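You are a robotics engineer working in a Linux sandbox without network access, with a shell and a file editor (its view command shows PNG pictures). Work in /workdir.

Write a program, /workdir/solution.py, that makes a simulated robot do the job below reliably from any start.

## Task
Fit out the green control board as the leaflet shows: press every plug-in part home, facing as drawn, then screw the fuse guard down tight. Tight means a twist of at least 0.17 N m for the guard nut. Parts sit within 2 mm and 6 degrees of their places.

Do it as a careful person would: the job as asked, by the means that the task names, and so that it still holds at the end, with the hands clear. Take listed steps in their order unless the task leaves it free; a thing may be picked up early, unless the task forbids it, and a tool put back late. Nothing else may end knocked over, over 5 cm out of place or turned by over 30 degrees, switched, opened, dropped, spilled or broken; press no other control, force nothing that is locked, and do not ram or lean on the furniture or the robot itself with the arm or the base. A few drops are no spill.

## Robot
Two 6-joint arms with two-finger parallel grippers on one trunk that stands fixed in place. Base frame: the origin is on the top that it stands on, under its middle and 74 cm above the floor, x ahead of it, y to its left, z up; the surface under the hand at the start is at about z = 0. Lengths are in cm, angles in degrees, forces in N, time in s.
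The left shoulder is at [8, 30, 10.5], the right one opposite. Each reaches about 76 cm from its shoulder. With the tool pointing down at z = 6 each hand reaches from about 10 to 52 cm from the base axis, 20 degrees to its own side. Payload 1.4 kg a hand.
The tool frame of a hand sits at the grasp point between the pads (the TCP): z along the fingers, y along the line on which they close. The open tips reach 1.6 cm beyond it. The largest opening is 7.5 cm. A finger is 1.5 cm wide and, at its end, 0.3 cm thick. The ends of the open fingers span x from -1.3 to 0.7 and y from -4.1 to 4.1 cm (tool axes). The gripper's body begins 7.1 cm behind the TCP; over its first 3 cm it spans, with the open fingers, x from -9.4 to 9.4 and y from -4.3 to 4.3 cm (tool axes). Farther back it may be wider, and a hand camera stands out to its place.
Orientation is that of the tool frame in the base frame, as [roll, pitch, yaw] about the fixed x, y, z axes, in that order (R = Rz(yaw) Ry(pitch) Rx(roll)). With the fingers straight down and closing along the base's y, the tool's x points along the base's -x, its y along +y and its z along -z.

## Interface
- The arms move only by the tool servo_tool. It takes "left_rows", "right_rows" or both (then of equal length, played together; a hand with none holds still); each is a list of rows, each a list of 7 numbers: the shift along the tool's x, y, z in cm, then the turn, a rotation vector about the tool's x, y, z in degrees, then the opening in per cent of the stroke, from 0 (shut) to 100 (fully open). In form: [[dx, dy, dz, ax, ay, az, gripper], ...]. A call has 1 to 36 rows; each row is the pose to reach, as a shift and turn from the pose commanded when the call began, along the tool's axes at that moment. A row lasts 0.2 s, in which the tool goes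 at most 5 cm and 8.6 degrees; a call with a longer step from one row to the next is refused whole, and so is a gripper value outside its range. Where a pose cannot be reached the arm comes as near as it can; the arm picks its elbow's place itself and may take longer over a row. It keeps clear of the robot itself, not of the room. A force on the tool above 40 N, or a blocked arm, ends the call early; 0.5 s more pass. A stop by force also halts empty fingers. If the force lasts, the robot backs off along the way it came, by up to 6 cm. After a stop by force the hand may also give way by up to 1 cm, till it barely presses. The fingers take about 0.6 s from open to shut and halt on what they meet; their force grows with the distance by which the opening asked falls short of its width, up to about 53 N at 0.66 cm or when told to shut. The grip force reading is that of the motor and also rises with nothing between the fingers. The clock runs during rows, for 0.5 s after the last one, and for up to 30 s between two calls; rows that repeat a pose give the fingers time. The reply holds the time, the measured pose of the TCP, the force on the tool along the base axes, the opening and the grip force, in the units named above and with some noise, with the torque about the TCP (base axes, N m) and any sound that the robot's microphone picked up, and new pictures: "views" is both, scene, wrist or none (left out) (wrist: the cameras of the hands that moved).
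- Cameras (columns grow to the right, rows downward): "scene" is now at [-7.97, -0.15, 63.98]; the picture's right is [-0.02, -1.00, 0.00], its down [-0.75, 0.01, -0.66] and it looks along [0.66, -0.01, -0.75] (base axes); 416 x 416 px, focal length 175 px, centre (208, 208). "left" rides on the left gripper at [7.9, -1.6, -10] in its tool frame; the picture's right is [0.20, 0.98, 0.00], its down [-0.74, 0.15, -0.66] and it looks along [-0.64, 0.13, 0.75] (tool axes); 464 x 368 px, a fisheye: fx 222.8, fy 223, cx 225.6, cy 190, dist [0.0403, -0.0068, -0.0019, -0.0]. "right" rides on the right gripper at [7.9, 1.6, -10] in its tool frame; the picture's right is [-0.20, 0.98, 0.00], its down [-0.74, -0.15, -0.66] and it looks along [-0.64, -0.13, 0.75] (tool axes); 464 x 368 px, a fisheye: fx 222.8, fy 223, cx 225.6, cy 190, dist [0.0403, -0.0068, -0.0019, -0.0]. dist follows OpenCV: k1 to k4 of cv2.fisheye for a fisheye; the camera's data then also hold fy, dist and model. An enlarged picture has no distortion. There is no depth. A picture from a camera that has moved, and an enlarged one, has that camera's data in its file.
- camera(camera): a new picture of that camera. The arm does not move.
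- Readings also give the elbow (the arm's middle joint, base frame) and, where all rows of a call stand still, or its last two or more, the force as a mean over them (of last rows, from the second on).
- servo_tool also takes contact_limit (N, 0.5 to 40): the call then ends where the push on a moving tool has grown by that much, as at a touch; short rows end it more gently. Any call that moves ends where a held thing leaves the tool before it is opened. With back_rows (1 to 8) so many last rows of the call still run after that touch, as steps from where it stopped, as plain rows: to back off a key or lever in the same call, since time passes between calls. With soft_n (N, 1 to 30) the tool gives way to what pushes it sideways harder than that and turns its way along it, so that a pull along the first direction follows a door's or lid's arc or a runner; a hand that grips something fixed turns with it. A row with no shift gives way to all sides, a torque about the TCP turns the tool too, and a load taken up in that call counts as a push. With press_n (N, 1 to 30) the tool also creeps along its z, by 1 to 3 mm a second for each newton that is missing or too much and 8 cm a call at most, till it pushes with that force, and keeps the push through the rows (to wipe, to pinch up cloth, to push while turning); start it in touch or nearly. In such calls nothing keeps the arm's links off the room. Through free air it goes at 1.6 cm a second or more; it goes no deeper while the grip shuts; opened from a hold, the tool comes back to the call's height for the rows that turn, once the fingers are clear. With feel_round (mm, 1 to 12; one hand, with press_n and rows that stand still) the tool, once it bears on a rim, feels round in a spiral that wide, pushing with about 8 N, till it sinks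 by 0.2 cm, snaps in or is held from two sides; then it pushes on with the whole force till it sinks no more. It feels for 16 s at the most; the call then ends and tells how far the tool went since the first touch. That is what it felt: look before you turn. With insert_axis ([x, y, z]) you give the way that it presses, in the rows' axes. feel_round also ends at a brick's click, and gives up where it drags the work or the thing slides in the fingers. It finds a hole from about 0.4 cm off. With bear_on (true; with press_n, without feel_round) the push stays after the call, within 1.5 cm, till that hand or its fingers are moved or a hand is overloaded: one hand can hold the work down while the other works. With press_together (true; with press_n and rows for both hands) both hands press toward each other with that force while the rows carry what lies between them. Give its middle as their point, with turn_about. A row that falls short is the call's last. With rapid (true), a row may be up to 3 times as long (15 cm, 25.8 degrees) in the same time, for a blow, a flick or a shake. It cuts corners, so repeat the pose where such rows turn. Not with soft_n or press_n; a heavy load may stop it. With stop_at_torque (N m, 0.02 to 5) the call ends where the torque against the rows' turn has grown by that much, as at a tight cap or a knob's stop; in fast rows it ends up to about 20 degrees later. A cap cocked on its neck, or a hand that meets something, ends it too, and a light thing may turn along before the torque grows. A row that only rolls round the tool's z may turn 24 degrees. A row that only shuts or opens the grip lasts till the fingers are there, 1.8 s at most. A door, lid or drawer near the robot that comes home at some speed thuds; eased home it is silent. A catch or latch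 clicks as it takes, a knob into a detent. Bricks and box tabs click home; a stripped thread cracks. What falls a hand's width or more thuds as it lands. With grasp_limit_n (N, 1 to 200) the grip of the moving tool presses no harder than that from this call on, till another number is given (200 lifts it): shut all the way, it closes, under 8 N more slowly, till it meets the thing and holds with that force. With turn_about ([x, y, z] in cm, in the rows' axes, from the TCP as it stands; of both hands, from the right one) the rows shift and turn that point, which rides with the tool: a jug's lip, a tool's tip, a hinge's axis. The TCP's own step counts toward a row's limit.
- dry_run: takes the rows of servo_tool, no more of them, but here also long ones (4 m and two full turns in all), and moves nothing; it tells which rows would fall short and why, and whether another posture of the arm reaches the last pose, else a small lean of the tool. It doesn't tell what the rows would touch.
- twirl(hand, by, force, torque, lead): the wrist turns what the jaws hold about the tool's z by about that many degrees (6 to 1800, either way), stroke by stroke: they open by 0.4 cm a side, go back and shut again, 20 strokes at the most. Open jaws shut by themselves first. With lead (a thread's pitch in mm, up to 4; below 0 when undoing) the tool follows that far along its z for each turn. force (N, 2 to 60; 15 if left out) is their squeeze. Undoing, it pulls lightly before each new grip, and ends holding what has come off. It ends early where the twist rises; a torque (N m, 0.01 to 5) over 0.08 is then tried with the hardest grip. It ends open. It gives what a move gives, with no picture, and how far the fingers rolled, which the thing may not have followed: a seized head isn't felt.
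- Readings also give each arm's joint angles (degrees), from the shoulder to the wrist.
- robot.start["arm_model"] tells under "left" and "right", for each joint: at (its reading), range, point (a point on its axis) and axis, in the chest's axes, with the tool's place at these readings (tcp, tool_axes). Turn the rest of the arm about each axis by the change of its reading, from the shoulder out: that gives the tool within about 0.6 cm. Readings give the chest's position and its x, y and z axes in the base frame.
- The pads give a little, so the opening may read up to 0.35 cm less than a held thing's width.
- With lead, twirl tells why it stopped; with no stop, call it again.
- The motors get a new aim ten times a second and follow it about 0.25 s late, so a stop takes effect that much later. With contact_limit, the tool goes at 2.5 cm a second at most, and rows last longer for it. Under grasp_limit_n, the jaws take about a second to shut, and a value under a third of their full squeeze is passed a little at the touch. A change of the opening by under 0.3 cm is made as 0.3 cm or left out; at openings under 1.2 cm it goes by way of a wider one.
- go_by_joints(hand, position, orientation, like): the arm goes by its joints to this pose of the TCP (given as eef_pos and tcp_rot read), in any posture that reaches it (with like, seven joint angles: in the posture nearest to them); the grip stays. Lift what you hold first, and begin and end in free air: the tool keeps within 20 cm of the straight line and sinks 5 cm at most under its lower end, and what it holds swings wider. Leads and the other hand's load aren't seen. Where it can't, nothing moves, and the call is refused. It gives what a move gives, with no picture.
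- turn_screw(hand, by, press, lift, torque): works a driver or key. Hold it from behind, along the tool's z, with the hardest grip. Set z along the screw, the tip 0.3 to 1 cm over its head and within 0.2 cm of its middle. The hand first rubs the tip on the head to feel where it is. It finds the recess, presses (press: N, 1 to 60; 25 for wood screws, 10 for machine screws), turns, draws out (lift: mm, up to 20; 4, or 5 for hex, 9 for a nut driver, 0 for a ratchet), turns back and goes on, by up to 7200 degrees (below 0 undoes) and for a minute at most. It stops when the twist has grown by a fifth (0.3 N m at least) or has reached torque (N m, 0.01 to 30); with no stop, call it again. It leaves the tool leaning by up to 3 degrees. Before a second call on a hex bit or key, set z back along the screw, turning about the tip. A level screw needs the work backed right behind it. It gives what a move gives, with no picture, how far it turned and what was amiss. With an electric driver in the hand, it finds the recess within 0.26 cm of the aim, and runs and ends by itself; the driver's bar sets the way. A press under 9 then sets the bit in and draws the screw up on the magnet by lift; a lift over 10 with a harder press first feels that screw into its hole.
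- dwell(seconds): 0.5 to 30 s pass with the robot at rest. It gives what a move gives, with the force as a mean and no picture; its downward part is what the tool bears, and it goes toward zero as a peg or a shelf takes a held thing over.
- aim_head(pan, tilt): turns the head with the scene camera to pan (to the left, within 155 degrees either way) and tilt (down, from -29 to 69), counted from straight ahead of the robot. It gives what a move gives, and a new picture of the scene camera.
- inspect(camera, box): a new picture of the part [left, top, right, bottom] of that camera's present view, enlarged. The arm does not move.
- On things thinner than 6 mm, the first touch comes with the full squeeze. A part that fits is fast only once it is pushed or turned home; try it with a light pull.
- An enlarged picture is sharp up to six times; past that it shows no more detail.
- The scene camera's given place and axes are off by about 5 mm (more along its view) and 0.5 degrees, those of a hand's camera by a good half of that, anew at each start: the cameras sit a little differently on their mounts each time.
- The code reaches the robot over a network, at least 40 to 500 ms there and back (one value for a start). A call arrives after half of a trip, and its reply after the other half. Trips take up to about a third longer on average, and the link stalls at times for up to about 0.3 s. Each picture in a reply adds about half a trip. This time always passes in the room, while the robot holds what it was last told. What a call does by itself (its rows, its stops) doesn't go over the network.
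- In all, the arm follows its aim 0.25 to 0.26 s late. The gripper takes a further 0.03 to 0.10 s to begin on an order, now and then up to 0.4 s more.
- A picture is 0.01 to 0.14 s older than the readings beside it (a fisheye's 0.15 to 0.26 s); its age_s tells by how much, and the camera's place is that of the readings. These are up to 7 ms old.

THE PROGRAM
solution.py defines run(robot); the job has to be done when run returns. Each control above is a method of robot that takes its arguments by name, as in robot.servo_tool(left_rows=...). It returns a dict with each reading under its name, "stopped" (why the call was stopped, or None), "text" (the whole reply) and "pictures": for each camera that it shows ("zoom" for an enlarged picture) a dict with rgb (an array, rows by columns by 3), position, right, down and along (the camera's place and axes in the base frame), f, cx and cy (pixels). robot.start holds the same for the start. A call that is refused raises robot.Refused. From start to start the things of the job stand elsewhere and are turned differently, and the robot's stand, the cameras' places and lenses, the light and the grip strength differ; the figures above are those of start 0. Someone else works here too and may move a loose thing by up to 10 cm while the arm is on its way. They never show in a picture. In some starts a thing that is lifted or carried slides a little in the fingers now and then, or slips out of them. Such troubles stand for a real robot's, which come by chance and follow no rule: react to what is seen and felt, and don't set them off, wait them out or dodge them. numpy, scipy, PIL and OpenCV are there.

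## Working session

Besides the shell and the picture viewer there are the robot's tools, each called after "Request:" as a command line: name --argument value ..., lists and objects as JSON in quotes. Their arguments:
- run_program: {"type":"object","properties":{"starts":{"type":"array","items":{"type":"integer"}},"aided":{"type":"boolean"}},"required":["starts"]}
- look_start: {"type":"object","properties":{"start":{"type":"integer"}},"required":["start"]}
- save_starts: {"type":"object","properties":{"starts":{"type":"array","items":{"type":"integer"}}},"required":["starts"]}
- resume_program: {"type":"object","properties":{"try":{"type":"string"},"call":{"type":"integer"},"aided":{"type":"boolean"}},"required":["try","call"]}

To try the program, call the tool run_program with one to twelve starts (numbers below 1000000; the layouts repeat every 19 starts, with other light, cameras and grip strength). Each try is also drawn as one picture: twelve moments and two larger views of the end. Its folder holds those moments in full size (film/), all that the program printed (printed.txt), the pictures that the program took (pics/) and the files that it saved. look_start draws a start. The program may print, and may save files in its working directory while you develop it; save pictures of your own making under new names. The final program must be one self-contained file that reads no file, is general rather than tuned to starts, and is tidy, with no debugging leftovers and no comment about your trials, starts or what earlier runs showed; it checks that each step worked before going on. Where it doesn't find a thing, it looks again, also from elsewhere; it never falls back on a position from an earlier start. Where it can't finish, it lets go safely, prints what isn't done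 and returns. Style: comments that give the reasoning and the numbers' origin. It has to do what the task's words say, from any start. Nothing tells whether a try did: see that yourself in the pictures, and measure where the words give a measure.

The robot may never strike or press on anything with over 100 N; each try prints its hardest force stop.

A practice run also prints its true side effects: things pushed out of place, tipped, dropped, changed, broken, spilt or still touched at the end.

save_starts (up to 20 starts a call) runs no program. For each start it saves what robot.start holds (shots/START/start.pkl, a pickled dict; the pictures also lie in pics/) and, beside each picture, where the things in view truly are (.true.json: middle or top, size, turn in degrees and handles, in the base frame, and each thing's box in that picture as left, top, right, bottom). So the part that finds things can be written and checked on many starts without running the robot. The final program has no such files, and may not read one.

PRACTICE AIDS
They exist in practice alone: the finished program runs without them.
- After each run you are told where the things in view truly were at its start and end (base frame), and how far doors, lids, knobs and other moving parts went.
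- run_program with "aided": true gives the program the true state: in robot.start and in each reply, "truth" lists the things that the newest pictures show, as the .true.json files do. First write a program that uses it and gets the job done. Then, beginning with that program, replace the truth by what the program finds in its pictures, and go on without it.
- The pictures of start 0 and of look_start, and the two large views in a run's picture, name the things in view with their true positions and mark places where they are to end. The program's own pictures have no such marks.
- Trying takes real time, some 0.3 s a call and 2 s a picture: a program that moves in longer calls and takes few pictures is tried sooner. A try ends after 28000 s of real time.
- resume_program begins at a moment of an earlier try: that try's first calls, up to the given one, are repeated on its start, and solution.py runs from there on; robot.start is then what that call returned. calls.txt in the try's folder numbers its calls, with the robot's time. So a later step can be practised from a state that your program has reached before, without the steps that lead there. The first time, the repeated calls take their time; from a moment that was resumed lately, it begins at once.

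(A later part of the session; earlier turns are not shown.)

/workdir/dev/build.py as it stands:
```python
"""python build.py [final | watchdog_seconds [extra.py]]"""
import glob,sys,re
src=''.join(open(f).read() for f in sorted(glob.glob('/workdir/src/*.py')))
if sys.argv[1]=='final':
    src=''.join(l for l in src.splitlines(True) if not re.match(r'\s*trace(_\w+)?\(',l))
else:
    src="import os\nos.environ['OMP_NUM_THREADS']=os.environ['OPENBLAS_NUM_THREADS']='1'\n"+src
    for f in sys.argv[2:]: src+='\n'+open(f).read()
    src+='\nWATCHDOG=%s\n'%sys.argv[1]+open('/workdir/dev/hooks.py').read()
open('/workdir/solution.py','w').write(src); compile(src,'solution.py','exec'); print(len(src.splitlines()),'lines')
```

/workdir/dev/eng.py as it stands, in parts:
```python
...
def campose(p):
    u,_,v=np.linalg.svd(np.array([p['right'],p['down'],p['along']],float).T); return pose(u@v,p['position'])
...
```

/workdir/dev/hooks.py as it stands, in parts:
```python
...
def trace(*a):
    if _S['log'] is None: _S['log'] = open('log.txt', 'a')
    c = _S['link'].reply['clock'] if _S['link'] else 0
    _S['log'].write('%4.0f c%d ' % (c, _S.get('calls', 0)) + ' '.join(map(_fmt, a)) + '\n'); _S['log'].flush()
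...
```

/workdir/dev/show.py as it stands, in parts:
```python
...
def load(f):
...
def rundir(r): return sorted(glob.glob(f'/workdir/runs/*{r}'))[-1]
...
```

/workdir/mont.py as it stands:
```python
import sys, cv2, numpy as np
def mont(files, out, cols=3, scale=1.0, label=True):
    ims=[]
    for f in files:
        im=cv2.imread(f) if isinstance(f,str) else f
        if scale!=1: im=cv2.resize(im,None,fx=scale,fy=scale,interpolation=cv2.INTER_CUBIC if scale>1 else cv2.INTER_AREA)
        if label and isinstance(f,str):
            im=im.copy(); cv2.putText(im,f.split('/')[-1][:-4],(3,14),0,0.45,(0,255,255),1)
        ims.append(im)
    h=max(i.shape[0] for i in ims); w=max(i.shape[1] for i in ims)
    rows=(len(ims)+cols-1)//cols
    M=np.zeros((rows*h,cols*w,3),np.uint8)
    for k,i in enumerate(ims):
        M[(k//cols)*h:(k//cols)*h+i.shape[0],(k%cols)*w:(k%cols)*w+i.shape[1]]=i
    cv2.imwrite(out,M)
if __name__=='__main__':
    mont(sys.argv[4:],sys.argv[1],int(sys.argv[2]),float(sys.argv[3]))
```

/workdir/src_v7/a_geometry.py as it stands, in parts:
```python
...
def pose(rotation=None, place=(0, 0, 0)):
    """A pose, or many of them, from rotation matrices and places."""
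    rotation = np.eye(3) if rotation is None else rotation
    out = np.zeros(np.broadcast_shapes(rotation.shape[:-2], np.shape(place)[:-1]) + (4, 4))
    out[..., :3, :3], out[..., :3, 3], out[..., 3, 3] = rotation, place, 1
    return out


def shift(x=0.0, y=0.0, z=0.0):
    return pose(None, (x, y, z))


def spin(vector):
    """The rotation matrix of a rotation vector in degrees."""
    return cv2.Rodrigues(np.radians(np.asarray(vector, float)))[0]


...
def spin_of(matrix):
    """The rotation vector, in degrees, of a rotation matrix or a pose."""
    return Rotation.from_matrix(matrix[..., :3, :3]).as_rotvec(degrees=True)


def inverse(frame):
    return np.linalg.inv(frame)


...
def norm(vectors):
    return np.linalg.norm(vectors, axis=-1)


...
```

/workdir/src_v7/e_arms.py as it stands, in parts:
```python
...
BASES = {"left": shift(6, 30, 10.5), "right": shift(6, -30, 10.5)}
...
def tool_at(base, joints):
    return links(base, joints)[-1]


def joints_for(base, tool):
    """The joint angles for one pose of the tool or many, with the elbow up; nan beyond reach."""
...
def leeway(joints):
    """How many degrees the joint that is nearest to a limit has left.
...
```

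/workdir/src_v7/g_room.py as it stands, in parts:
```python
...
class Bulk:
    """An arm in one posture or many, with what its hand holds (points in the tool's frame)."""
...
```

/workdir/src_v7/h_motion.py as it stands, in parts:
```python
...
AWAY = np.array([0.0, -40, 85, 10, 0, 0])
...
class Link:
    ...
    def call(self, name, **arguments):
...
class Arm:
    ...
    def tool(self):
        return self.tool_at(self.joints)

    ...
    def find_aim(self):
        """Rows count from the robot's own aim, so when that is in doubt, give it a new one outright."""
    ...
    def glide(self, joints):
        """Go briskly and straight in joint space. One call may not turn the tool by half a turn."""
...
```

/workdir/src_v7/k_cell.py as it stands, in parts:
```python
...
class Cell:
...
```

```bash
cd /workdir; cat src/g_room.py; grep -E "KEY (left|right) hand out" runs/*/log.txt | cut -c1-260 | awk -F'KEY' '{print substr($1,1,40), substr($2,50)}' | head -20; cd dev; python - <<'EOF'
from show import *
d=pickle.load(open(rundir('024_start111')+'/d/0003_calibration.pkl','rb')); p=d['views'][0]['p']; print(p['position'],p['right'],p['down'])
import pickle
R=[]
f=open(rundir('024_start103')+'/rec.pkl','rb')
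try:
    while 1: R.append(pickle.load(f))
except EOFError: pass
EOF
grep -E -B3 "KEY left hand out" ../runs/024_start103/log.txt | grep -E "KEY|go " | cut -c1-200; grep -E "go left|TROUBLE" ../runs/024_start103/log.txt | grep -B1 "out of reach" | cut -c1-100
```

```text
# ----------------------------------------------------------------------------------------------
# The room that the hands and arms take
# ----------------------------------------------------------------------------------------------

# Palm, motor, camera stalk and camera, as boxes in the tool's frame that serve for either hand.
BODY = np.array([((-9.6, -4.4, -9.2), (0.9, 4.4, -6.0)), ((-8, -3.6, -20), (-0.8, 3.6, -9)),
                 ((-1, -2.6, -12.8), (9, 2.6, -11.3)), ((6.5, -3.7, -12.7), (10.7, 3.7, -8.2))])
# Balls round the arm: the link that carries each, its place on that link and its radius.
BALLS = [*[(1, (0, 0, z), 4.6) for z in (2, 6, 10, 14, 18, 22)], (2, (0, 0, 0), 6.5),
         *[(2, (0.17 * z - 4.3, 0, z), 5.5) for z in (2, 7, 12, 17)], (2, (0, 0, 21), 4.5),
         (3, (0, 0, 0), 4.5), *[(4, (x, 0, 0), 4.0) for x in (-4.5, 0, 4.5)]]
RADII = np.array([radius for _, _, radius in BALLS])
UPPER, LOWER = slice(0, 10), slice(7, None)
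UNDERSIDE = unit([-Z, *(r @ X - down * Z for r in TURNS[1::3] for down in (0, 1))])


def fin(z):
    """A finger's back edge, inner face and outer face at these z."""
    return [np.interp(-z, -FIN[:, 0], FIN[:, i]) for i in (1, 2, 3)]


def on_pad(x, z):
    """How far inside the outline of a finger's pad a place is."""
    return np.minimum(np.minimum(FIN_FRONT - x, 0.78 * (x - fin(z)[0])), TIP - z)


def hand_clearance(points, shut, wide):
    """How far points in a tool's frame are from that hand, while its fingers go between two openings."""
    x, y, z = np.moveaxis(points, -1, 0)
    across = np.maximum(shut / 2 - np.abs(y), np.abs(y) - wide / 2 - fin(z)[2])
    room = np.maximum(np.maximum(-on_pad(x, z), FIN[-1, 0] - z), across)
    for low, high in BODY:
        sides = [np.maximum(a - v, v - b) for v, a, b in zip((x, y, z), low, high)]
        room = np.minimum(room, np.maximum(np.maximum(sides[0], sides[1]), sides[2]))
    return room


def fin_points(heights, spacing):
    """Points on the outer faces and the edges of the shut fingers, each with the side that it is on."""
    points = []
    for z in heights:
        back, inner, outer = fin(z)
        row = np.linspace(back, FIN_FRONT, int((FIN_FRONT - back) / spacing) + 2)
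        points += [(x, outer, z) for x in row] + [(x, inner, z) for x in (row if z == TIP else row[[0, -1]])]
    return np.array([(x, side * y, z, side) for side in (-1, 1) for x, y, z in points])


def body_points(spacing):
    points = Shape([box("finger", (b - a)[:2], (a[2], b[2]), (a + b)[:2] / 2) for a, b in BODY]).skin(spacing)
    return np.c_[points, np.zeros(len(points))]


ENDS = fin_points([TIP, 0.4, -1.2], 9)
TIPS = fin_points(np.linspace(TIP, -2.2, 10), 0.5)
REST = np.vstack([fin_points([-3, -3.9, -4.7, -5.4], 1.1), body_points(2.6)])
WHOLE = np.vstack([fin_points([TIP, 0.4, -0.8, -2], 1.1), REST])


def hand_points(points, opening):
    """Those points with the fingers this far open; for many openings, a set for each."""
    return points[:, :3] + np.multiply.outer(np.multiply.outer(np.asarray(opening) / 2, points[:, 3]), Y)


class Bulk:
    """An arm in one posture or many, with what its hand holds (points in the tool's frame)."""

    def __init__(self, base, joints, opening, load=np.zeros((0, 3))):
        frames = links(base, joints)
        self.tool, self.opening = frames[-1], opening
        self.balls = np.concatenate([carry(frames[link], [place]) for link, place, _ in BALLS], -2)
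        self.points = carry(self.tool, np.vstack([hand_points(WHOLE, opening), load]))

    def from_balls(self, balls, radii):
        squares = ((self.points ** 2).sum(-1)[..., None] + (balls ** 2).sum(-1)[..., None, :]
                   - 2 * self.points @ np.swapaxes(balls, -1, -2))
        return (np.sqrt(np.maximum(squares.min(-2), 0)) - radii).min(-1)

    def own_room(self, terrain):
        """The room between the hand and its own arm, and between the forearm and what is on the table."""
        forearm = self.balls[..., LOWER, None, :] + RADII[LOWER, None, None] * UNDERSIDE
        return np.minimum(self.from_balls(self.balls[..., UPPER, :], RADII[UPPER]),
                          terrain.room(forearm, (0.5, 1.2, 2.5)).min(-1))

    def room(self, terrain, other=None, hands=True):
        """All the room that it has, up to 2.5 cm."""
        rooms = [terrain.room(self.points, (0.5, 1.2, 2.5)), self.own_room(terrain)]
        if other is not None:
            apart = norm(self.balls[..., None, :] - other.balls[..., None, :, :]) - RADII[:, None] - RADII
            rooms += [apart.min((-1, -2)), self.from_balls(other.balls, RADII), other.from_balls(self.balls, RADII)]
        if other is not None and hands:
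            rooms += [hand_clearance(carry(inverse(a.tool), b.points), a.opening, a.opening).min(-1)
                      for a, b in ((self, other), (other, self))]
        return np.min(rooms, 0)
runs/018_start21/log.txt: 135 c87   arm can row 12 (row 12: the arm would meet the other arm; short by 0.3 cm and 0.0 degrees)
runs/018_start21/log.txt: 394 c236  e arm can row 8 (row 8: the arm can't take that pose from this posture; short by 1.0 cm and 2.0 degrees)
runs/018_start21/log.txt: 550 c322   arm can row 11 (row 11: the arm can't take that pose from this posture; short by 1.5 cm and 2.0 degrees)
runs/018_start21/log.txt: 780 c447   arm can row 3 (row 3: the arm can't take that pose from this posture; short by 3.2 cm and 7.0 degrees)
runs/018_start24/log.txt: 122 c76  e arm can row 3 (row 3: the arm can't take that pose from this posture; short by 4.5 cm and 7.0 degrees)
runs/018_start24/log.txt: 135 c83  e arm can row 1 (row 1: joint 6 at its end (1 is at the shoulder); short by 1.2 cm and 7.0 degrees)
runs/024_start103/log.txt: 262 c169   arm can row 9 (row 9: the arm would meet the robot's body; short by 0.3 cm and 0.0 degrees)
runs/024_start103/log.txt: 312 c198   arm can row 10 (row 10: the arm would meet the robot's body; short by 0.4 cm and 0.0 degrees)
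runs/024_start103/log.txt: 362 c228   arm can row 9 (row 9: the arm would meet the robot's body; short by 0.3 cm and 0.0 degrees)
runs/024_start103/log.txt: 411 c256   arm can row 10 (row 10: the arm would meet the robot's body; short by 0.5 cm and 0.0 degrees)
[ 26.99 -14.82  31.64] [-0.907  0.304 -0.292] [0.273 0.951 0.143]
 262 c169 KEY left hand out of reach, approached as far as the arm can row 9 (row 9: the arm would meet the robot's body; short by 0.3 cm and 0.0 degrees)
 312 c198 KEY left hand out of reach, approached as far as the arm can row 10 (row 10: the arm would meet the robot's body; short by 0.4 cm and 0.0 degrees)
 362 c228 KEY left hand out of reach, approached as far as the arm can row 9 (row 9: the arm would meet the robot's body; short by 0.3 cm and 0.0 degrees)
 411 c256 KEY left hand out of reach, approached as far as the arm can row 10 (row 10: the arm would meet the robot's body; short by 0.5 cm and 0.0 degrees)
 252 c163 go left 1 [-82.03  43.18  45.68  88.29  -1.22  -8.14]
 263 c170 TROUBLE the left arm stopped: left hand out of reach, approached as far as the arm can
--
 304 c193 go left 1 [-81.78  45.4   42.21  91.51  -1.66  -8.17]
 313 c199 TROUBLE the left arm stopped: left hand out of reach, approached as far as the arm can
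--
 354 c223 go left 1 [-81.5   45.93  41.23  91.71  -2.28  -7.9 ]
 363 c229 TROUBLE the left arm stopped: left hand out of reach, approached as far as the arm can
--
 403 c251 go left 1 [-81.79  44.73  43.28  90.63  -1.83  -8.17]
 412 c257 TROUBLE the left arm stopped: left hand out of reach, approached as far as the arm can
```

```bash
cd /workdir/dev; cat > h7.py <<'EOF'
from show import *
for run in sys.argv[1:]:
  for f in sorted(glob.glob(rundir(run)+'/d/*'))[:44]:
    if 'tiles' in f: continue
    d=pickle.load(open(f,'rb'))
    for v in d['views'][:2]:
        p=v['p']
        if 'given' not in p: continue
        t=tool_at(BASES[p['hand']],p['read']); m=inverse(t)@campose(p); g=p['given']
        print(os.path.basename(f)[1:14].ljust(14),p['hand'][0],'tool-frame',(m-g)[:3,3].round(2),'world',(campose(p)-t@g)[:3,3].round(2),spin_of(m@inverse(g)).round(2))
EOF
python h7.py 024_start111
```

```text
003_calibrati  l tool-frame [0.04 0.08 0.04] world [-0.09 -0.02 -0.05] [ 0.09 -0.01 -0.15]
004_calibrati  l tool-frame [-0.17  0.1  -0.06] world [-0.11 -0.16  0.07] [0.05 0.2  0.28]
005_fingers.p  l tool-frame [-0.14  0.17 -0.05] world [-0.06 -0.19  0.11] [0.03 0.28 0.52]
006_calibrati  l tool-frame [-0.17  0.34  0.08] world [-0.1  -0.35  0.13] [-0.71  0.01  0.37]
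007_fingers.p  l tool-frame [-0.19  0.38  0.18] world [-0.08 -0.45  0.09] [-1.03 -0.16  0.63]
008_calibrati  l tool-frame [-0.06 -0.14  0.1 ] world [-0.04 -0.17  0.03] [ 0.03  0.05 -0.1 ]
009_calibrati  l tool-frame [-0.06 -0.08  0.07] world [ 0.04 -0.11 -0.02] [-0.17 -0.26 -0.14]
010_fingers.p  l tool-frame [-0.1  -0.11  0.11] world [ 0.08 -0.16 -0.02] [-0.31 -0.42 -0.3 ]
011_calibrati  l tool-frame [ 0.03 -0.07  0.02] world [-0.01 -0.06  0.05] [0.41 0.18 0.08]
012_fingers.p  l tool-frame [ 0.05 -0.12 -0.02] world [-0.02 -0.06  0.12] [0.59 0.35 0.04]
013_calibrati  l tool-frame [-0.11  0.13 -0.  ] world [-0.12 -0.12 -0.02] [0.02 0.14 0.12]
014_calibrati  r tool-frame [-0.    0.08 -0.03] world [ 0.05 -0.05  0.04] [0.1  0.22 0.2 ]
015_calibrati  r tool-frame [ 0.06 -0.   -0.02] world [ 0.02 -0.04  0.05] [ 0.09  0.2  -0.1 ]
016_fingers.p  r tool-frame [ 0.07 -0.01 -0.03] world [ 0.02 -0.04  0.07] [ 0.1  0.3 -0.2]
017_calibrati  r tool-frame [ 0.01 -0.1   0.09] world [ 0.13  0.04 -0.02] [ 0.28 -0.35 -0.41]
018_fingers.p  r tool-frame [ 0.01 -0.21  0.17] world [ 0.25  0.1  -0.03] [ 0.41 -0.63 -0.75]
019_calibrati  r tool-frame [ 0.08 -0.   -0.04] world [-0.09  0.01  0.  ] [ 0.15  0.02 -0.11]
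020_calibrati  r tool-frame [ 0.02 -0.09 -0.01] world [ 0.07 -0.05  0.01] [ 0.03 -0.03 -0.45]
021_fingers.p  r tool-frame [ 0.02 -0.16  0.  ] world [ 0.14 -0.08  0.01] [-0.03 -0.12 -0.79]
022_calibrati  r tool-frame [ 0.03  0.05 -0.06] world [0.   0.02 0.08] [-0.03  0.23  0.18]
023_fingers.p  r tool-frame [ 0.03  0.07 -0.05] world [0.02 0.02 0.09] [-0.03  0.34  0.3 ]
024_calibrati  r tool-frame [-0.07  0.09  0.11] world [ 0.15 -0.03 -0.05] [-0.04 -0.33  0.12]
028_examine_d  r tool-frame [-0.01  0.03 -0.04] world [ 0.03 -0.01  0.04] [0.04 0.17 0.08]
028_examine_d  r tool-frame [-0.01  0.03  0.02] world [ 0.03  0.01 -0.01] [ 0.    0.01 -0.06]
029_neighbour  r tool-frame [-0.01  0.03 -0.04] world [ 0.03 -0.01  0.04] [0.04 0.17 0.08]
029_neighbour  r tool-frame [-0.01  0.03  0.02] world [ 0.03  0.01 -0.01] [ 0.    0.01 -0.06]
030_neighbour  r tool-frame [-0.01  0.03 -0.04] world [ 0.03 -0.01  0.04] [0.04 0.17 0.08]
030_neighbour  r tool-frame [-0.01  0.03  0.02] world [ 0.03  0.01 -0.01] [ 0.    0.01 -0.06]
031_follow_dr  r tool-frame [-0.01  0.03 -0.04] world [ 0.03 -0.01  0.04] [0.04 0.17 0.08]
031_follow_dr  r tool-frame [-0.01  0.03  0.02] world [ 0.03  0.01 -0.01] [ 0.    0.01 -0.06]
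032_examine_p  l tool-frame [-0.01  0.08 -0.02] world [-0.06  0.05 -0.  ] [-0.01  0.1  -0.09]
032_examine_p  l tool-frame [-0.02  0.15  0.08] world [-0.16 -0.04 -0.06] [0.11 0.1  0.07]
033_follow_pr  l tool-frame [-0.01  0.08 -0.02] world [-0.06  0.05 -0.  ] [-0.01  0.1  -0.09]
033_follow_pr  l tool-frame [-0.02  0.15  0.08] world [-0.16 -0.04 -0.06] [0.11 0.1  0.07]
034_examine_y  r tool-frame [-0.02  0.06 -0.02] world [0.05 0.01 0.04] [0.04 0.14 0.16]
034_examine_y  r tool-frame [-0.02  0.05 -0.04] world [ 0.03 -0.06  0.02] [ 0.09  0.15 -0.09]
035_neighbour  r tool-frame [-0.02  0.06 -0.02] world [0.05 0.01 0.04] [0.04 0.14 0.16]
035_neighbour  r tool-frame [-0.02  0.05 -0.04] world [ 0.03 -0.06  0.02] [ 0.09  0.15 -0.09]
036_follow_ye  r tool-frame [-0.02  0.06 -0.02] world [0.05 0.01 0.04] [0.04 0.14 0.16]
036_follow_ye  r tool-frame [-0.02  0.05 -0.04] world [ 0.03 -0.06  0.02] [ 0.09  0.15 -0.09]
037_follow_ye  r tool-frame [-0.02  0.02 -0.01] world [ 0.02 -0.02  0.01] [ 0.02  0.05 -0.06]
038_follow_ye  r tool-frame [ 0.    0.01 -0.02] world [0.01 0.   0.02] [-0.07  0.05 -0.03]
039_follow_ye  r tool-frame [-0. -0. -0.] world [-0. -0.  0.] [-0.01  0.11 -0.07]
040_follow_ye  r tool-frame [ 0.01 -0.03 -0.05] world [-0.02 -0.04  0.04] [-0.2   0.13 -0.26]
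041_offered.p  l tool-frame [-0.19  0.14  0.01] world [-0.11 -0.2   0.05] [-0.08  0.13  0.06]
042_taker.pkl  r tool-frame [-0.01  0.01 -0.05] world [ 0.02 -0.03  0.03] [-0.    0.07 -0.09]
043_follow_ye  l tool-frame [-0.19  0.14  0.01] world [-0.11 -0.2   0.05] [-0.08  0.13  0.06]
044_offered.p  l tool-frame [-0.16  0.11  0.01] world [-0.09 -0.17  0.04] [0.07 0.13 0.13]
```

```bash
cd /workdir; grep -n -B3 -A8 "^FOOTING" src/*.py; sed -n '/^class Terrain/,/^class Thing/p' src/f_table.py; cd dev; python - <<'EOF'
from eng import *
q=np.array([-81.8,47,45,88,-1.8,-8.]); b=Bulk(BASES['left'],q,3.8); print(b.tool.round(2)); print(b.balls.round(1)); p=b.points; print(p.min(0),p.max(0)); print(p[np.argsort(p[:,0])[:5]])
EOF
ls ../runs/024_start103/film | head -20
```

```text
src/f_table.py-33-           "processor": [0, 180]}
src/f_table.py-34-# The robot's own footing: the head's pole, which leans back, and each arm's plate and column.
src/f_table.py-35-POLE = Solid([*rod("finger", 8, (0, 5)).corners, *rod("finger", 8, (45, 50), (-20, 0)).corners], "finger")
src/f_table.py:36:FOOTING = [(Shape([rod("steel", 12, (0, 2)), POLE]), shift(-0.5))] + [
src/f_table.py-37-    (Shape([box("finger", (7.4, 20.2), (0, 0.6)), rod("finger", 9, (0.6, 6)), rod("finger", 12, (6, 15))]),
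src/f_table.py-38-     shift(*base[:2, 3])) for base in BASES.values()]
src/f_table.py-39-
src/f_table.py-40-
src/f_table.py-41-class Terrain:
src/f_table.py-42-    """The height of whatever is on the table, on a grid of millimetres."""
src/f_table.py-43-
src/f_table.py-44-    CORNER, CELLS = np.array([-25.0, -95.0]), np.array([1100, 1900])
class Terrain:
    """The height of whatever is on the table, on a grid of millimetres."""

    CORNER, CELLS = np.array([-25.0, -95.0]), np.array([1100, 1900])

    def __init__(self, models, ground=None):
        self.heights = np.zeros(self.CELLS, np.int16) if ground is None else ground.heights.copy()
        self.widened = {}
        for shape, frame in models:
            for solid in shape.solids:
                self.add(solid, frame)

    def cells(self, points):
        return np.clip(((points[..., :2] - self.CORNER) * 10 + 0.5).astype(int), 0, self.CELLS - 1)

    def add(self, solid, frame):
        corners = carry(frame, solid.corners)
        cells = self.cells(corners)
        low, high = cells.min(0), cells.max(0) + 1
        covered = np.zeros(high - low, np.uint8)
        cv2.fillConvexPoly(covered, cv2.convexHull(np.int32(cells - low)[:, ::-1]), 1)
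        x, y = (np.arange(low[i], high[i]) / 10 + self.CORNER[i] for i in (0, 1))
        top = np.full(covered.shape, corners[:, 2].max())
        for a, b, c, d in solid.planes @ inverse(frame):
            if c > 0.2:
                top = np.minimum(top, -(a * x[:, None] + b * y + d) / c)
        patch = self.heights[low[0]:high[0], low[1]:high[1]]
        np.maximum(patch, np.int16(100 * top * covered), out=patch)

    def over(self, points, margin):
        """How high each point is over the highest thing within margin of it; below 0, over the lowest."""
        if margin not in self.widened:
            size = 2 * round(10 * abs(margin)) + 1
            kind = cv2.MORPH_ELLIPSE if margin < 0.6 else cv2.MORPH_RECT
            widen = cv2.dilate if margin > 0 else cv2.erode
            self.widened[margin] = widen(self.heights, cv2.getStructuringElement(kind, (size, size)))
        cells = self.cells(points)
        return points[..., 2] - self.widened[margin][cells[..., 0], cells[..., 1]] / 100

    def room(self, points, margins, low=0.0):
        """How much room sets of points have, up to the widest margin. Below them, low cm count as more room."""
        return np.max([np.minimum(m, self.over(points, m).min(-1) + low) for m in margins], 0)


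# ----------------------------------------------------------------------------------------------
# Finding things in a view of the table
# ----------------------------------------------------------------------------------------------

# The stuffs that give each flat thing away. The first of a group is its own; the others may cover it.
FLAT_SIGNS = {"board": [["pcb"], ["black"]], "rack": [["wood"], ["pink"]], "tray": [["wood", "amber"]],
              "guard": [["amber"]]}
# For a part: its telling stuff, and the least and most of it that may show in one patch, in square cm.
PART_SIGNS = {**{f"{colour} fuse": (colour, 0.4, 12) for colour in ("yellow", "green", "orange", "blue")},
              "driver": ("purple", 0.15, 20), "relay": ("black", 1.5, 45), "arming plug": ("red", 0.4, 14),
              "radio": ("white", 0.8, 30), "processor": ("blue", 0.2, 25), "standoff": ("white", 0.15, 30),
              "nut": ("brass", 0.5, 16)}
SPHERE = unit(np.random.default_rng(0).normal(size=(200, 3)))


def disc(radius):
    size = 2 * int(radius) + 1
    return cv2.getStructuringElement(cv2.MORPH_ELLIPSE, (size, size))


def mat_colour(rgb):
    """The colour of the mat, in a picture where it is the commonest grey."""
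    colours = rgb.reshape(-1, 3).astype(np.float32)
    greys = colours[np.ptp(colours, axis=1) < 0.3 * colours.max(1)]
    return np.median(greys if len(greys) else colours, 0) + 0.1


def panorama(tiles, columns, correction):
    """One view from enlarged pictures of equal size that adjoin, with the fall of the light taken out."""
    rgb = np.vstack([np.hstack([tile["rgb"] for tile in tiles[i:i + columns]]) for i in range(0, len(tiles), columns)])
    small = cv2.resize(rgb, None, fx=1 / 8, fy=1 / 8, interpolation=cv2.INTER_AREA).astype(np.float32)
    grey = mat_colour(small[len(small) // 3:, small.shape[1] // 4:-small.shape[1] // 4])
    level = np.ones(small.shape[:2], np.float32)
    for band in (0.3, 0.2, 0.15):
        _, saturation, brightness = tint(small / grey / level[..., None])
        bare = np.float32((saturation < 0.13) & (np.abs(np.log(brightness)) < band))
        level = np.divide(*[cv2.GaussianBlur(a, (0, 0), 9) + 0.003 for a in (bare * (small / grey).mean(-1), bare)])
    light = grey * cv2.resize(level, rgb.shape[1::-1])[..., None]
    return View({**tiles[0], "rgb": rgb}, correction @ camera_pose(tiles[0]), light, "even mat")


def find_fixture(view, name, others, **where):
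    """The fit of the board, the rack or the tray, which lie flat on the table."""
    shape = FIXTURES[name]
    flat = find_flat(view, shape, FLAT_SIGNS[name], others, **where)
    # The tray is nearly the same from both sides, so its rails have to tell.
    fits = [Fit([view], shape, flat @ turn(a * Z), others, 1.2, (1.5, 1.5, 1, 3, 3, 5))
            for a in ((0, 180) if name == "tray" else (0,))]
    first = max(fits, key=lambda fit: fit.count)
    again = Fit([view], shape, first.frame, others, 1.0, (1.5, 1.5, 1, 3, 3, 5))
    return max(first, again, key=lambda fit: fit.count)


def find_guard(view, known, terrain):
    """The fit of the guard, which lies flat on whatever is under it."""
    guess = find_flat(view, PARTS["guard"], FLAT_SIGNS["guard"], FOOTING)
    pixel, fits = view.project(carry(guess, 0.4 * Z)), []
    for height in np.arange(0, 5.1, 0.3):
        frame = pose(guess[:3, :3], view.on_level(pixel, height + 0.4) - 0.4 * Z)
        if abs(terrain.over(carry(frame, skin(PARTS["guard"])), 0.1).min()) < 0.3:
            fits.append(Fit([view], PARTS["guard"], frame, known, 0.8, (1, 1, 0.2, 1, 1, 4)))
    return max(fits, key=lambda fit: fit.count, default=None)


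class Strangeness:
    """What a view shows that is neither table nor robot (balls) nor a known thing, at half its size."""

    def __init__(self, view, known, balls=()):
        self.view, self.known = view, known
        self.pixels = np.stack(np.meshgrid(*[np.arange(0, n - 1, 2) + 0.5 for n in view.size]), -1)
        self.tints = tint(sample(view.rgb, self.pixels))
        self.ground = view.on_level(self.pixels, 1.0)
        self.scale = view.scale(self.ground[len(self.ground) // 2, self.ground.shape[1] // 2]) / 2
        stuff = view.cast(self.pixels.reshape(-1, 2), known)[3].reshape(self.pixels.shape[:2])
        expected = np.maximum(likeness(self.tints, view.mat), likeness(self.tints, STUFF_INDEX["bench"]))
        for kind in np.unique(stuff[stuff >= 0]):
            near = cv2.dilate(np.uint8(stuff == kind), disc(max(0.25 * self.scale, 1))) > 0
            expected = np.where(near, np.maximum(expected, likeness(self.tints, kind)), expected)
        self.strange = np.ones(expected.shape, np.uint8)
        for middle, radius in balls:
            self.strike(middle + radius * SPHERE)
        for shape, frame in FOOTING:
            for solid in shape.solids:
                self.strike(carry(frame, solid.corners))
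        self.by_robot = cv2.dilate(1 - self.strange, disc(2))
        self.strange *= expected < -1.5
        # No part is 6 cm across both ways. What is that big belongs to other work, and may be tall.
        closed = cv2.morphologyEx(self.strange, cv2.MORPH_CLOSE, disc(0.3 * self.scale))
        gaps = cv2.connectedComponents(1 - closed)[1]
        closed[(np.bincount(gaps.ravel()) < 100 * self.scale ** 2)[gaps]] = 1
        self.big = cv2.morphologyEx(closed, cv2.MORPH_OPEN, disc(3.0 * self.scale))
        for _ in range(3):  # give them back their corners
            self.big = closed * cv2.dilate(self.big, disc(0.45 * self.scale))
        self.keep_out = self.behind_big()
        self.terrain = Terrain(known, self.keep_out)

    def strike(self, points):
        """Take what lies within the outline of these points as explained."""
        if ((points - self.view.eye) @ self.view.camera[:3, 2] > 2).all():
            cv2.fillConvexPoly(self.strange, cv2.convexHull(np.int32(self.view.project(points) / 2)), 0)

    def behind_big(self):
        """A terrain that rises steeply to 28 cm (a leaflet) from the foot of each big thing on, seen from the eye."""
        terrain, feet = Terrain([]), self.view.on_level(self.pixels[self.big > 0]) - self.view.eye
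        nearest = np.full(720, 300.0)
        np.minimum.at(nearest, np.int32(np.degrees(np.arctan2(feet[:, 1], feet[:, 0])) * 2 + 360), norm(feet[:, :2]))
        x, y = (np.arange(Terrain.CELLS[i]) / 10 + Terrain.CORNER[i] - self.view.eye[i] for i in (0, 1))
        bearing = np.int32(np.degrees(np.arctan2(y, x[:, None])) * 2 + 360) % 720
        terrain.heights[:] = 100 * np.clip(3.5 * (np.hypot(y, x[:, None]) - nearest[bearing]), 0, 28)
        return terrain

    def spots(self, shown, least, most, count):
        """The places where a patch of these pixels shows that has the size of a part, in square cm."""
        shown = cv2.morphologyEx(np.float32(self.strange * shown), cv2.MORPH_OPEN, np.ones((2, 2), np.uint8))
        patches = cv2.connectedComponents(np.uint8(shown > 0.2))[1]
        size, in_big, by_robot = (np.bincount(patches.ravel(), w.ravel()) / self.scale ** 2
                                  for w in (shown > 0.2, self.big, self.by_robot))
        # A patch at the robot's outline is most likely a bit of the robot, so it comes last.
        shown *= np.float32((size < most) * (in_big < 0.4 * size) * np.where(by_robot > 0, 0.25, 1))[patches]
        areas = 2 * np.pi * 0.9 ** 2 * cv2.GaussianBlur(shown, (0, 0), 0.9 * self.scale)
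        # An arm can pick nothing up that lies over 62 cm from its base.
        reach = np.min([norm(self.ground - base[:3, 3]) for base in BASES.values()], 0)
        areas[(self.terrain.over(self.ground, 0.1) < -9) | (reach > 62)] = 0
        for _ in range(count):
            row, column = np.unravel_index(areas.argmax(), areas.shape)
            if areas[row, column] < least:
                return
            cv2.circle(areas, (int(column), int(row)), int(2.2 * self.scale), 0, -1)
            if patches[row, column]:
                areas[cv2.dilate(np.uint8(patches == patches[row, column]), disc(self.scale)) > 0] *= 0.5
            # The part rests on whatever its ray comes down on, with its middle about 1 cm higher.
            ray = np.array([self.view.on_level(self.pixels[row, column], z) for z in np.arange(4.5, 0.7, -0.2)])
            yield ray[np.argmax(np.r_[self.terrain.over(ray[:-1], 0.1) < 1.0, True])]

    def parts(self, wanted, barred=(), earlier=()):
        """Those of the wanted parts (a list of names) that show, or else were seen earlier.

        Barred are names and places that proved false.
        """
        guesses, found = [], []

        def consider(name, place):
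            fit = recognise([self.view], PARTS[name], place, 1.2, self.known, count=6, depth=0.3, terrain=self.terrain)
            thing = Thing(name, fit.frame)
            trace("candidate", name, place, fit.support, fit.merit)
            # Any patch of the right colour has merit; only the part itself has the right outline.
            worth = fit.merit * fit.support ** 3
            thing.sure = worth > 0.9
            if all(other != name or norm(thing.middle - at) > 2.5 for other, at in barred):
                guesses.append((worth, thing))

        def lacking(name):
            return sum(thing.name == name for thing in found) < wanted.count(name)

        def choose(least):
            for worth, thing in sorted(guesses, key=lambda guess: -guess[0]):
                if worth > least and lacking(thing.name) and not any(self.overlap(thing, other) for other in found):
                    found.append(thing)
                    self.strike(carry(thing.frame, thing.shape.corners[:, None] + 0.4 * SPHERE[:30]).reshape(-1, 3))

        for name in dict.fromkeys(wanted):
            stuff, *areas = PART_SIGNS[name]
            for place in self.spots(np.exp(likeness(self.tints, STUFF_INDEX[stuff])), *areas, 2 * wanted.count(name) + 5):
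                consider(name, place)
        choose(0.9)
        # Glare or an odd pose may hide a part's colour, so try those that lack on all that is left.
        for place in self.spots(1, 0.8, 30, 8):
            for name in filter(lacking, dict.fromkeys(wanted)):
                consider(name, place)
        guesses += [(0.9, thing) for thing in earlier
                    if all(other.name != thing.name or norm(other.middle - thing.middle) > 2.2 for other in found)]
        choose(0.12)
        return found

    def overlap(self, a, b):
        pixels = self.view.project(carry(a.frame, skin(a.shape)))
        return (self.view.cast(pixels, [b.model])[1] == 0).mean() > 0.4

    def clutter(self):
        """Where something lies that is still not explained."""
        left = cv2.morphologyEx(self.strange * (1 - self.big), cv2.MORPH_OPEN, disc(0.5 * self.scale))
        step = max(int(0.7 * self.scale), 1)
        return self.ground[::step, ::step][left[::step, ::step] > 0]
[[ -0.28   0.96  -0.03  10.89]
 [  0.96   0.28  -0.   -11.89]
 [  0.    -0.03  -1.     3.63]
 [  0.     0.     0.     1.  ]]
[[  6.5  26.6  11.9]
 [  6.9  23.7  14.6]
 [  7.3  20.8  17.3]
 [  7.7  17.9  20. ]
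 [  8.2  15.   22.8]
 [  8.6  12.1  25.5]
 [  9.    8.9  28.5]
 [  9.3   6.8  32.4]
 [ 10.1   1.9  31.4]
 [ 10.8  -3.   30.3]
 [ 11.5  -8.   29.3]
 [ 12.  -11.9  27.8]
 [ 12.6 -16.   27.6]
 [ 13.3 -20.5  20.2]
 [ 12.6 -16.   20.2]
 [ 12.  -11.6  20.2]]
[  4.61  -22.305   1.982] [18.078 -0.522 23.731]
[[ 4.61  -2.606 11.99 ]
 [ 4.68  -2.596 14.239]
 [ 4.75  -2.586 16.488]
 [ 5.115 -4.134 13.882]
 [ 5.196 -4.622 11.981]]
00_0s.png
01_23s.png
02_50s.png
03_77s.png
04_115s.png
05_147s.png
06_195s.png
07_242s.png
08_294s.png
09_363s.png
10_422s.png
11_501s.png
```

View /workdir/runs/024_start103/film.png

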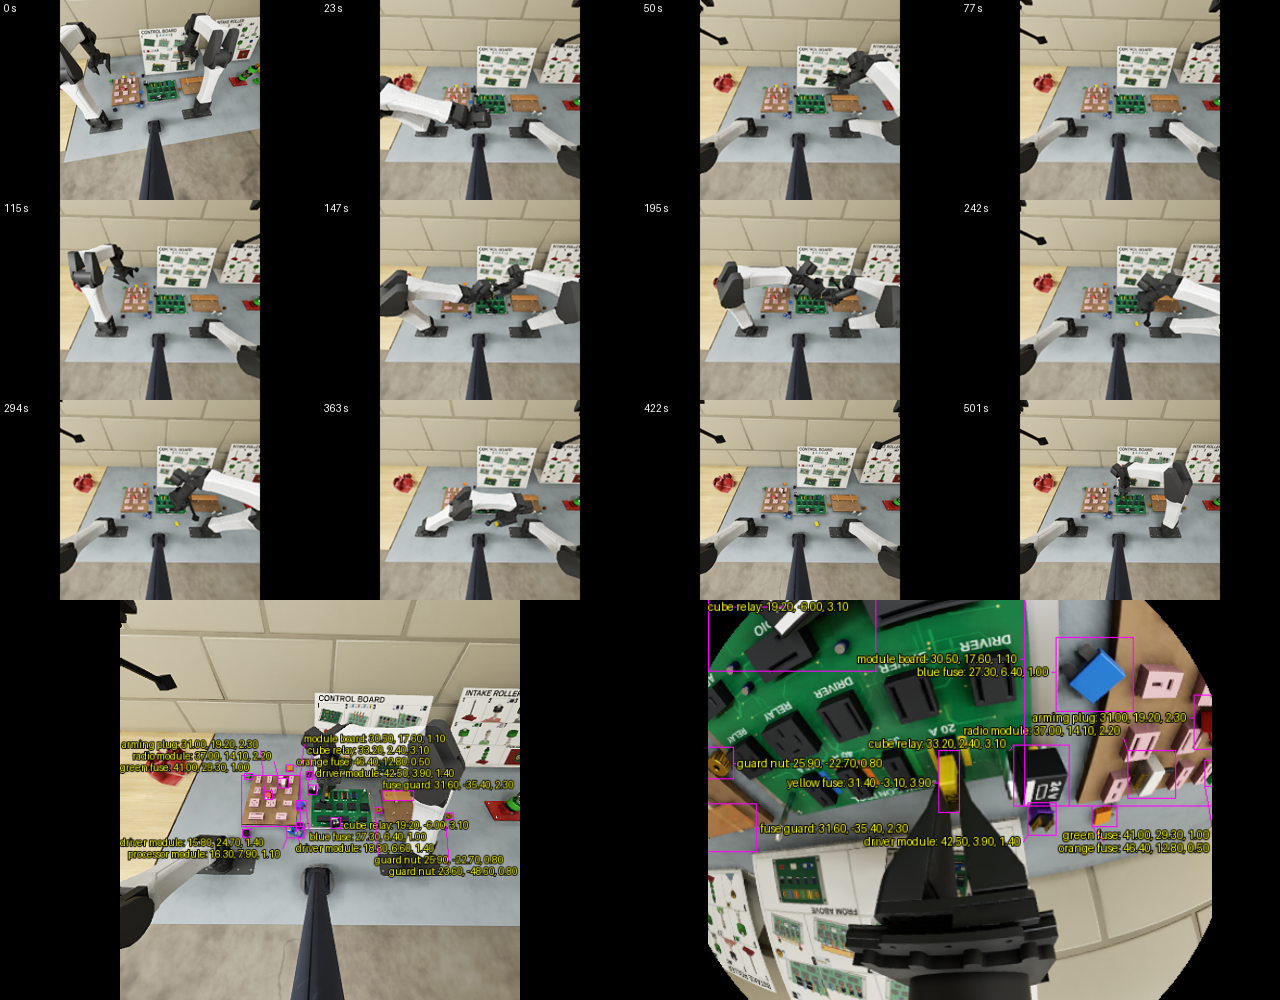

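```bash
cd /workdir
cat > tmp/x8.py <<'EOF'
def run(robot):
    import pickle
    cell=Cell(robot); rng=np.random.default_rng(1); out=[]
    for arm in cell.arms:
        arm.find_aim(); arm.glide(arm.joints-[0,20,0,0,0,0]); arm.glide(AWAY)
    for arm in cell.arms:
        s=np.sign(arm.base[1,3]); q0=np.array([-45*s,0,85,70,0,0.])
        for k in range(4):
            arm.glide(q0+rng.normal(size=6)*[15,5,10,10,20,50]*(k<3)); r=[arm.read]
            for _ in range(3): cell.link.call('dwell',seconds=0.5); r.append(arm.read)
            trace('creep',*np.diff(r,axis=0))
        n=0
        for _ in range(6000):
            p=rng.uniform((0,-26,1.7),(17,24,6))*[1,s,1]; a=rng.uniform(0,360)
            tool=pose(spin(rng.uniform(0,35)*spin(a*Z)@X)@spin(rng.uniform(0,360)*Z)@spin(180*Y),p)
            path=arm.joints_for(np.array([shift(9,0,8)@tool,shift(4,0,4)@tool,tool]))
            if arm.leeway(path).min()<3: continue
            b=Bulk(arm.base,path[-1],3.0); pts=b.points
            near=min(norm(pts[:,:2]).min(),norm(pts[:,:2]-[6,-30*s]).min()-3,norm(pts[:,:2]-[6,30*s]).min()-3)
            if not 2<near<8: continue
            qs=np.vstack([np.linspace(arm.aim,path[0],9)[1:],np.linspace(path[0],path[1],4)[1:],np.linspace(path[1],path[2],11)[1:]])
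            steps=inverse(arm.tool_at(arm.aim))@arm.tool_at(qs)
            rows=np.c_[steps[:,:3,3],spin_of(steps),np.full(len(qs),40.)]
            try: r=robot.dry_run(**{arm.name+'_rows':rows.round(3).tolist()}); out.append((arm.name,qs,r['text']))
            except robot.Refused as e: out.append((arm.name,qs,'REFUSED '+str(e)))
            n+=1
            if n==170: break
        pickle.dump(out,open('dry.pkl','wb'))
        arm.glide(AWAY)
EOF
python dev/build.py 500 tmp/x8.py
```

```text
2887 lines
```

Request:
run_program --starts '[111]'

```text
start 111: the program ran to its end; ended at 82 s after 380 calls; force stops 0; side effects: none; picture: runs/025_start111/film.png
truly, at the start (base frame, cm): white standoff middle [25.4, -62.1, 1.7], turned -111.0 degrees; white standoff middle [45.8, -33.4, 1.7], turned -151.0 degrees; fuse guard middle [36.6, -50.4, 2.3], turned -90.0 degrees; yellow fuse middle [45.5, -24.0, 0.5], turned -156.0 degrees; green fuse middle [33.1, -0.4, 1.7], turned 89.0 degrees; orange fuse middle [54.4, 15.5, 0.5], turned -145.0 degrees; blue fuse middle [5.5, -7.1, 0.5], turned -29.0 degrees; driver module middle [45.1, -20.9, 1.4], turned 101.0 degrees; driver module middle [30.8, -6.8, 2.1], turned 134.0 degrees; driver module middle [20.2, 13.1, 1.4], turned 37.0 degrees; cube relay middle [21.8, -2.9, 1.7], turned 28.0 degrees; cube relay middle [43.7, -16.4, 1.7], turned -89.0 degrees; processor module middle [53.5, 6.3, 1.1], turned 47.0 degrees; radio module middle [18.4, -19.3, 1.1], turned 123.0 degrees; arming plug middle [21.6, -9.1, 0.7], turned 133.0 degrees; guard nut middle [46.6, -38.0, 0.8], turned 128.0 degrees
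truly, at the end (base frame, cm): white standoff middle [25.4, -62.1, 1.7], turned -111.0 degrees; fuse guard middle [36.6, -50.4, 2.3], turned -90.0 degrees; yellow fuse middle [45.5, -24.0, 0.5], turned -156.0 degrees; green fuse middle [33.1, -0.4, 1.7], turned 89.0 degrees; orange fuse middle [54.4, 15.5, 0.5], turned -145.0 degrees; blue fuse middle [5.5, -7.1, 0.5], turned -29.0 degrees; driver module middle [45.1, -20.9, 1.4], turned 101.0 degrees; driver module middle [30.8, -6.8, 2.1], turned 134.0 degrees; driver module middle [20.2, 13.1, 1.4], turned 37.0 degrees; cube relay middle [21.8, -2.9, 1.7], turned 28.0 degrees; cube relay middle [43.7, -16.4, 1.7], turned -89.0 degrees; processor module middle [53.5, 6.3, 1.1], turned 47.0 degrees; radio module middle [18.4, -19.3, 1.1], turned 123.0 degrees; arming plug middle [21.6, -9.1, 0.7], turned 133.0 degrees; guard nut middle [21.6, -49.1, 0.8], turned -34.0 degrees
```

```bash
cd /workdir/dev; grep creep ../runs/025_start111/log.txt; cat > b1.py <<'EOF'
from eng import *
import re,collections
O=pickle.load(open('/workdir/runs/025_start111/dry.pkl','rb'))
print(O[0][2][:600]); C=collections.Counter()
for h,qs,t in O: C[tuple(sorted(set(re.findall(r'rows? [\d\-, to]+: ([^;)]*)',t))))]+=1
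for k,v in C.items(): print(v,k)
print(next(t for h,q,t in O if 'body' in t)[:900])
EOF
python b1.py
```

```text
  14 c10 creep [-0.01 -0.02  0.02  0.26  0.1   0.06] [-0.02  0.07 -0.08  0.1   0.04  0.01] [ 0.   -0.05  0.08 -0.06 -0.06  0.09]
  18 c14 creep [ 0.04 -0.    0.07  0.19 -0.36  0.14] [ 0.01 -0.02  0.02 -0.   -0.    0.01] [-0.03  0.05 -0.04  0.08  0.05 -0.01]
  23 c18 creep [ 0.01 -0.   -0.04  0.09 -0.03 -0.64] [ 0.03 -0.01  0.01 -0.   -0.01  0.02] [-0.03 -0.06  0.04 -0.07  0.03 -0.01]
  27 c22 creep [ 0.06 -0.02  0.05 -0.24 -0.24  0.51] [ 0.01 -0.02  0.04 -0.02 -0.01  0.01] [ 0.   -0.02  0.04 -0.02  0.04 -0.09]
  51 c27 creep [-0.06  0.04 -0.04  0.21  0.1  -0.06] [-0.    0.03 -0.06  0.02  0.   -0.  ] [ 0.08  0.03 -0.05  0.02 -0.1  -0.02]
  55 c31 creep [ 0.02  0.   -0.08  0.03  0.15  0.71] [ 0.02  0.02 -0.04  0.02 -0.01  0.02] [ 0.01  0.03 -0.05  0.02 -0.    0.01]
  60 c35 creep [-0.04 -0.02  0.04 -0.    0.21 -0.2 ] [-0.01  0.05 -0.04  0.08  0.04  0.01] [ 0.01 -0.03  0.05 -0.02 -0.    0.01]
  65 c39 creep [ 0.01 -0.09  0.15 -0.24 -0.33 -0.36] [ 0.04 -0.02  0.06 -0.04 -0.12  0.04] [-0.    0.09 -0.09  0.1   0.   -0.  ]
every row is in reach
225 ()
110 ("the arm would meet the robot's body",)
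5 ('the arm would meet the other arm',)
left hand would fall short: row 15, 16, 17, 18, 19, 20, 21 (row 15: the arm would meet the robot's body; short by 0.4 cm and 0.0 degrees; another posture of the arm reaches the last pose)
```

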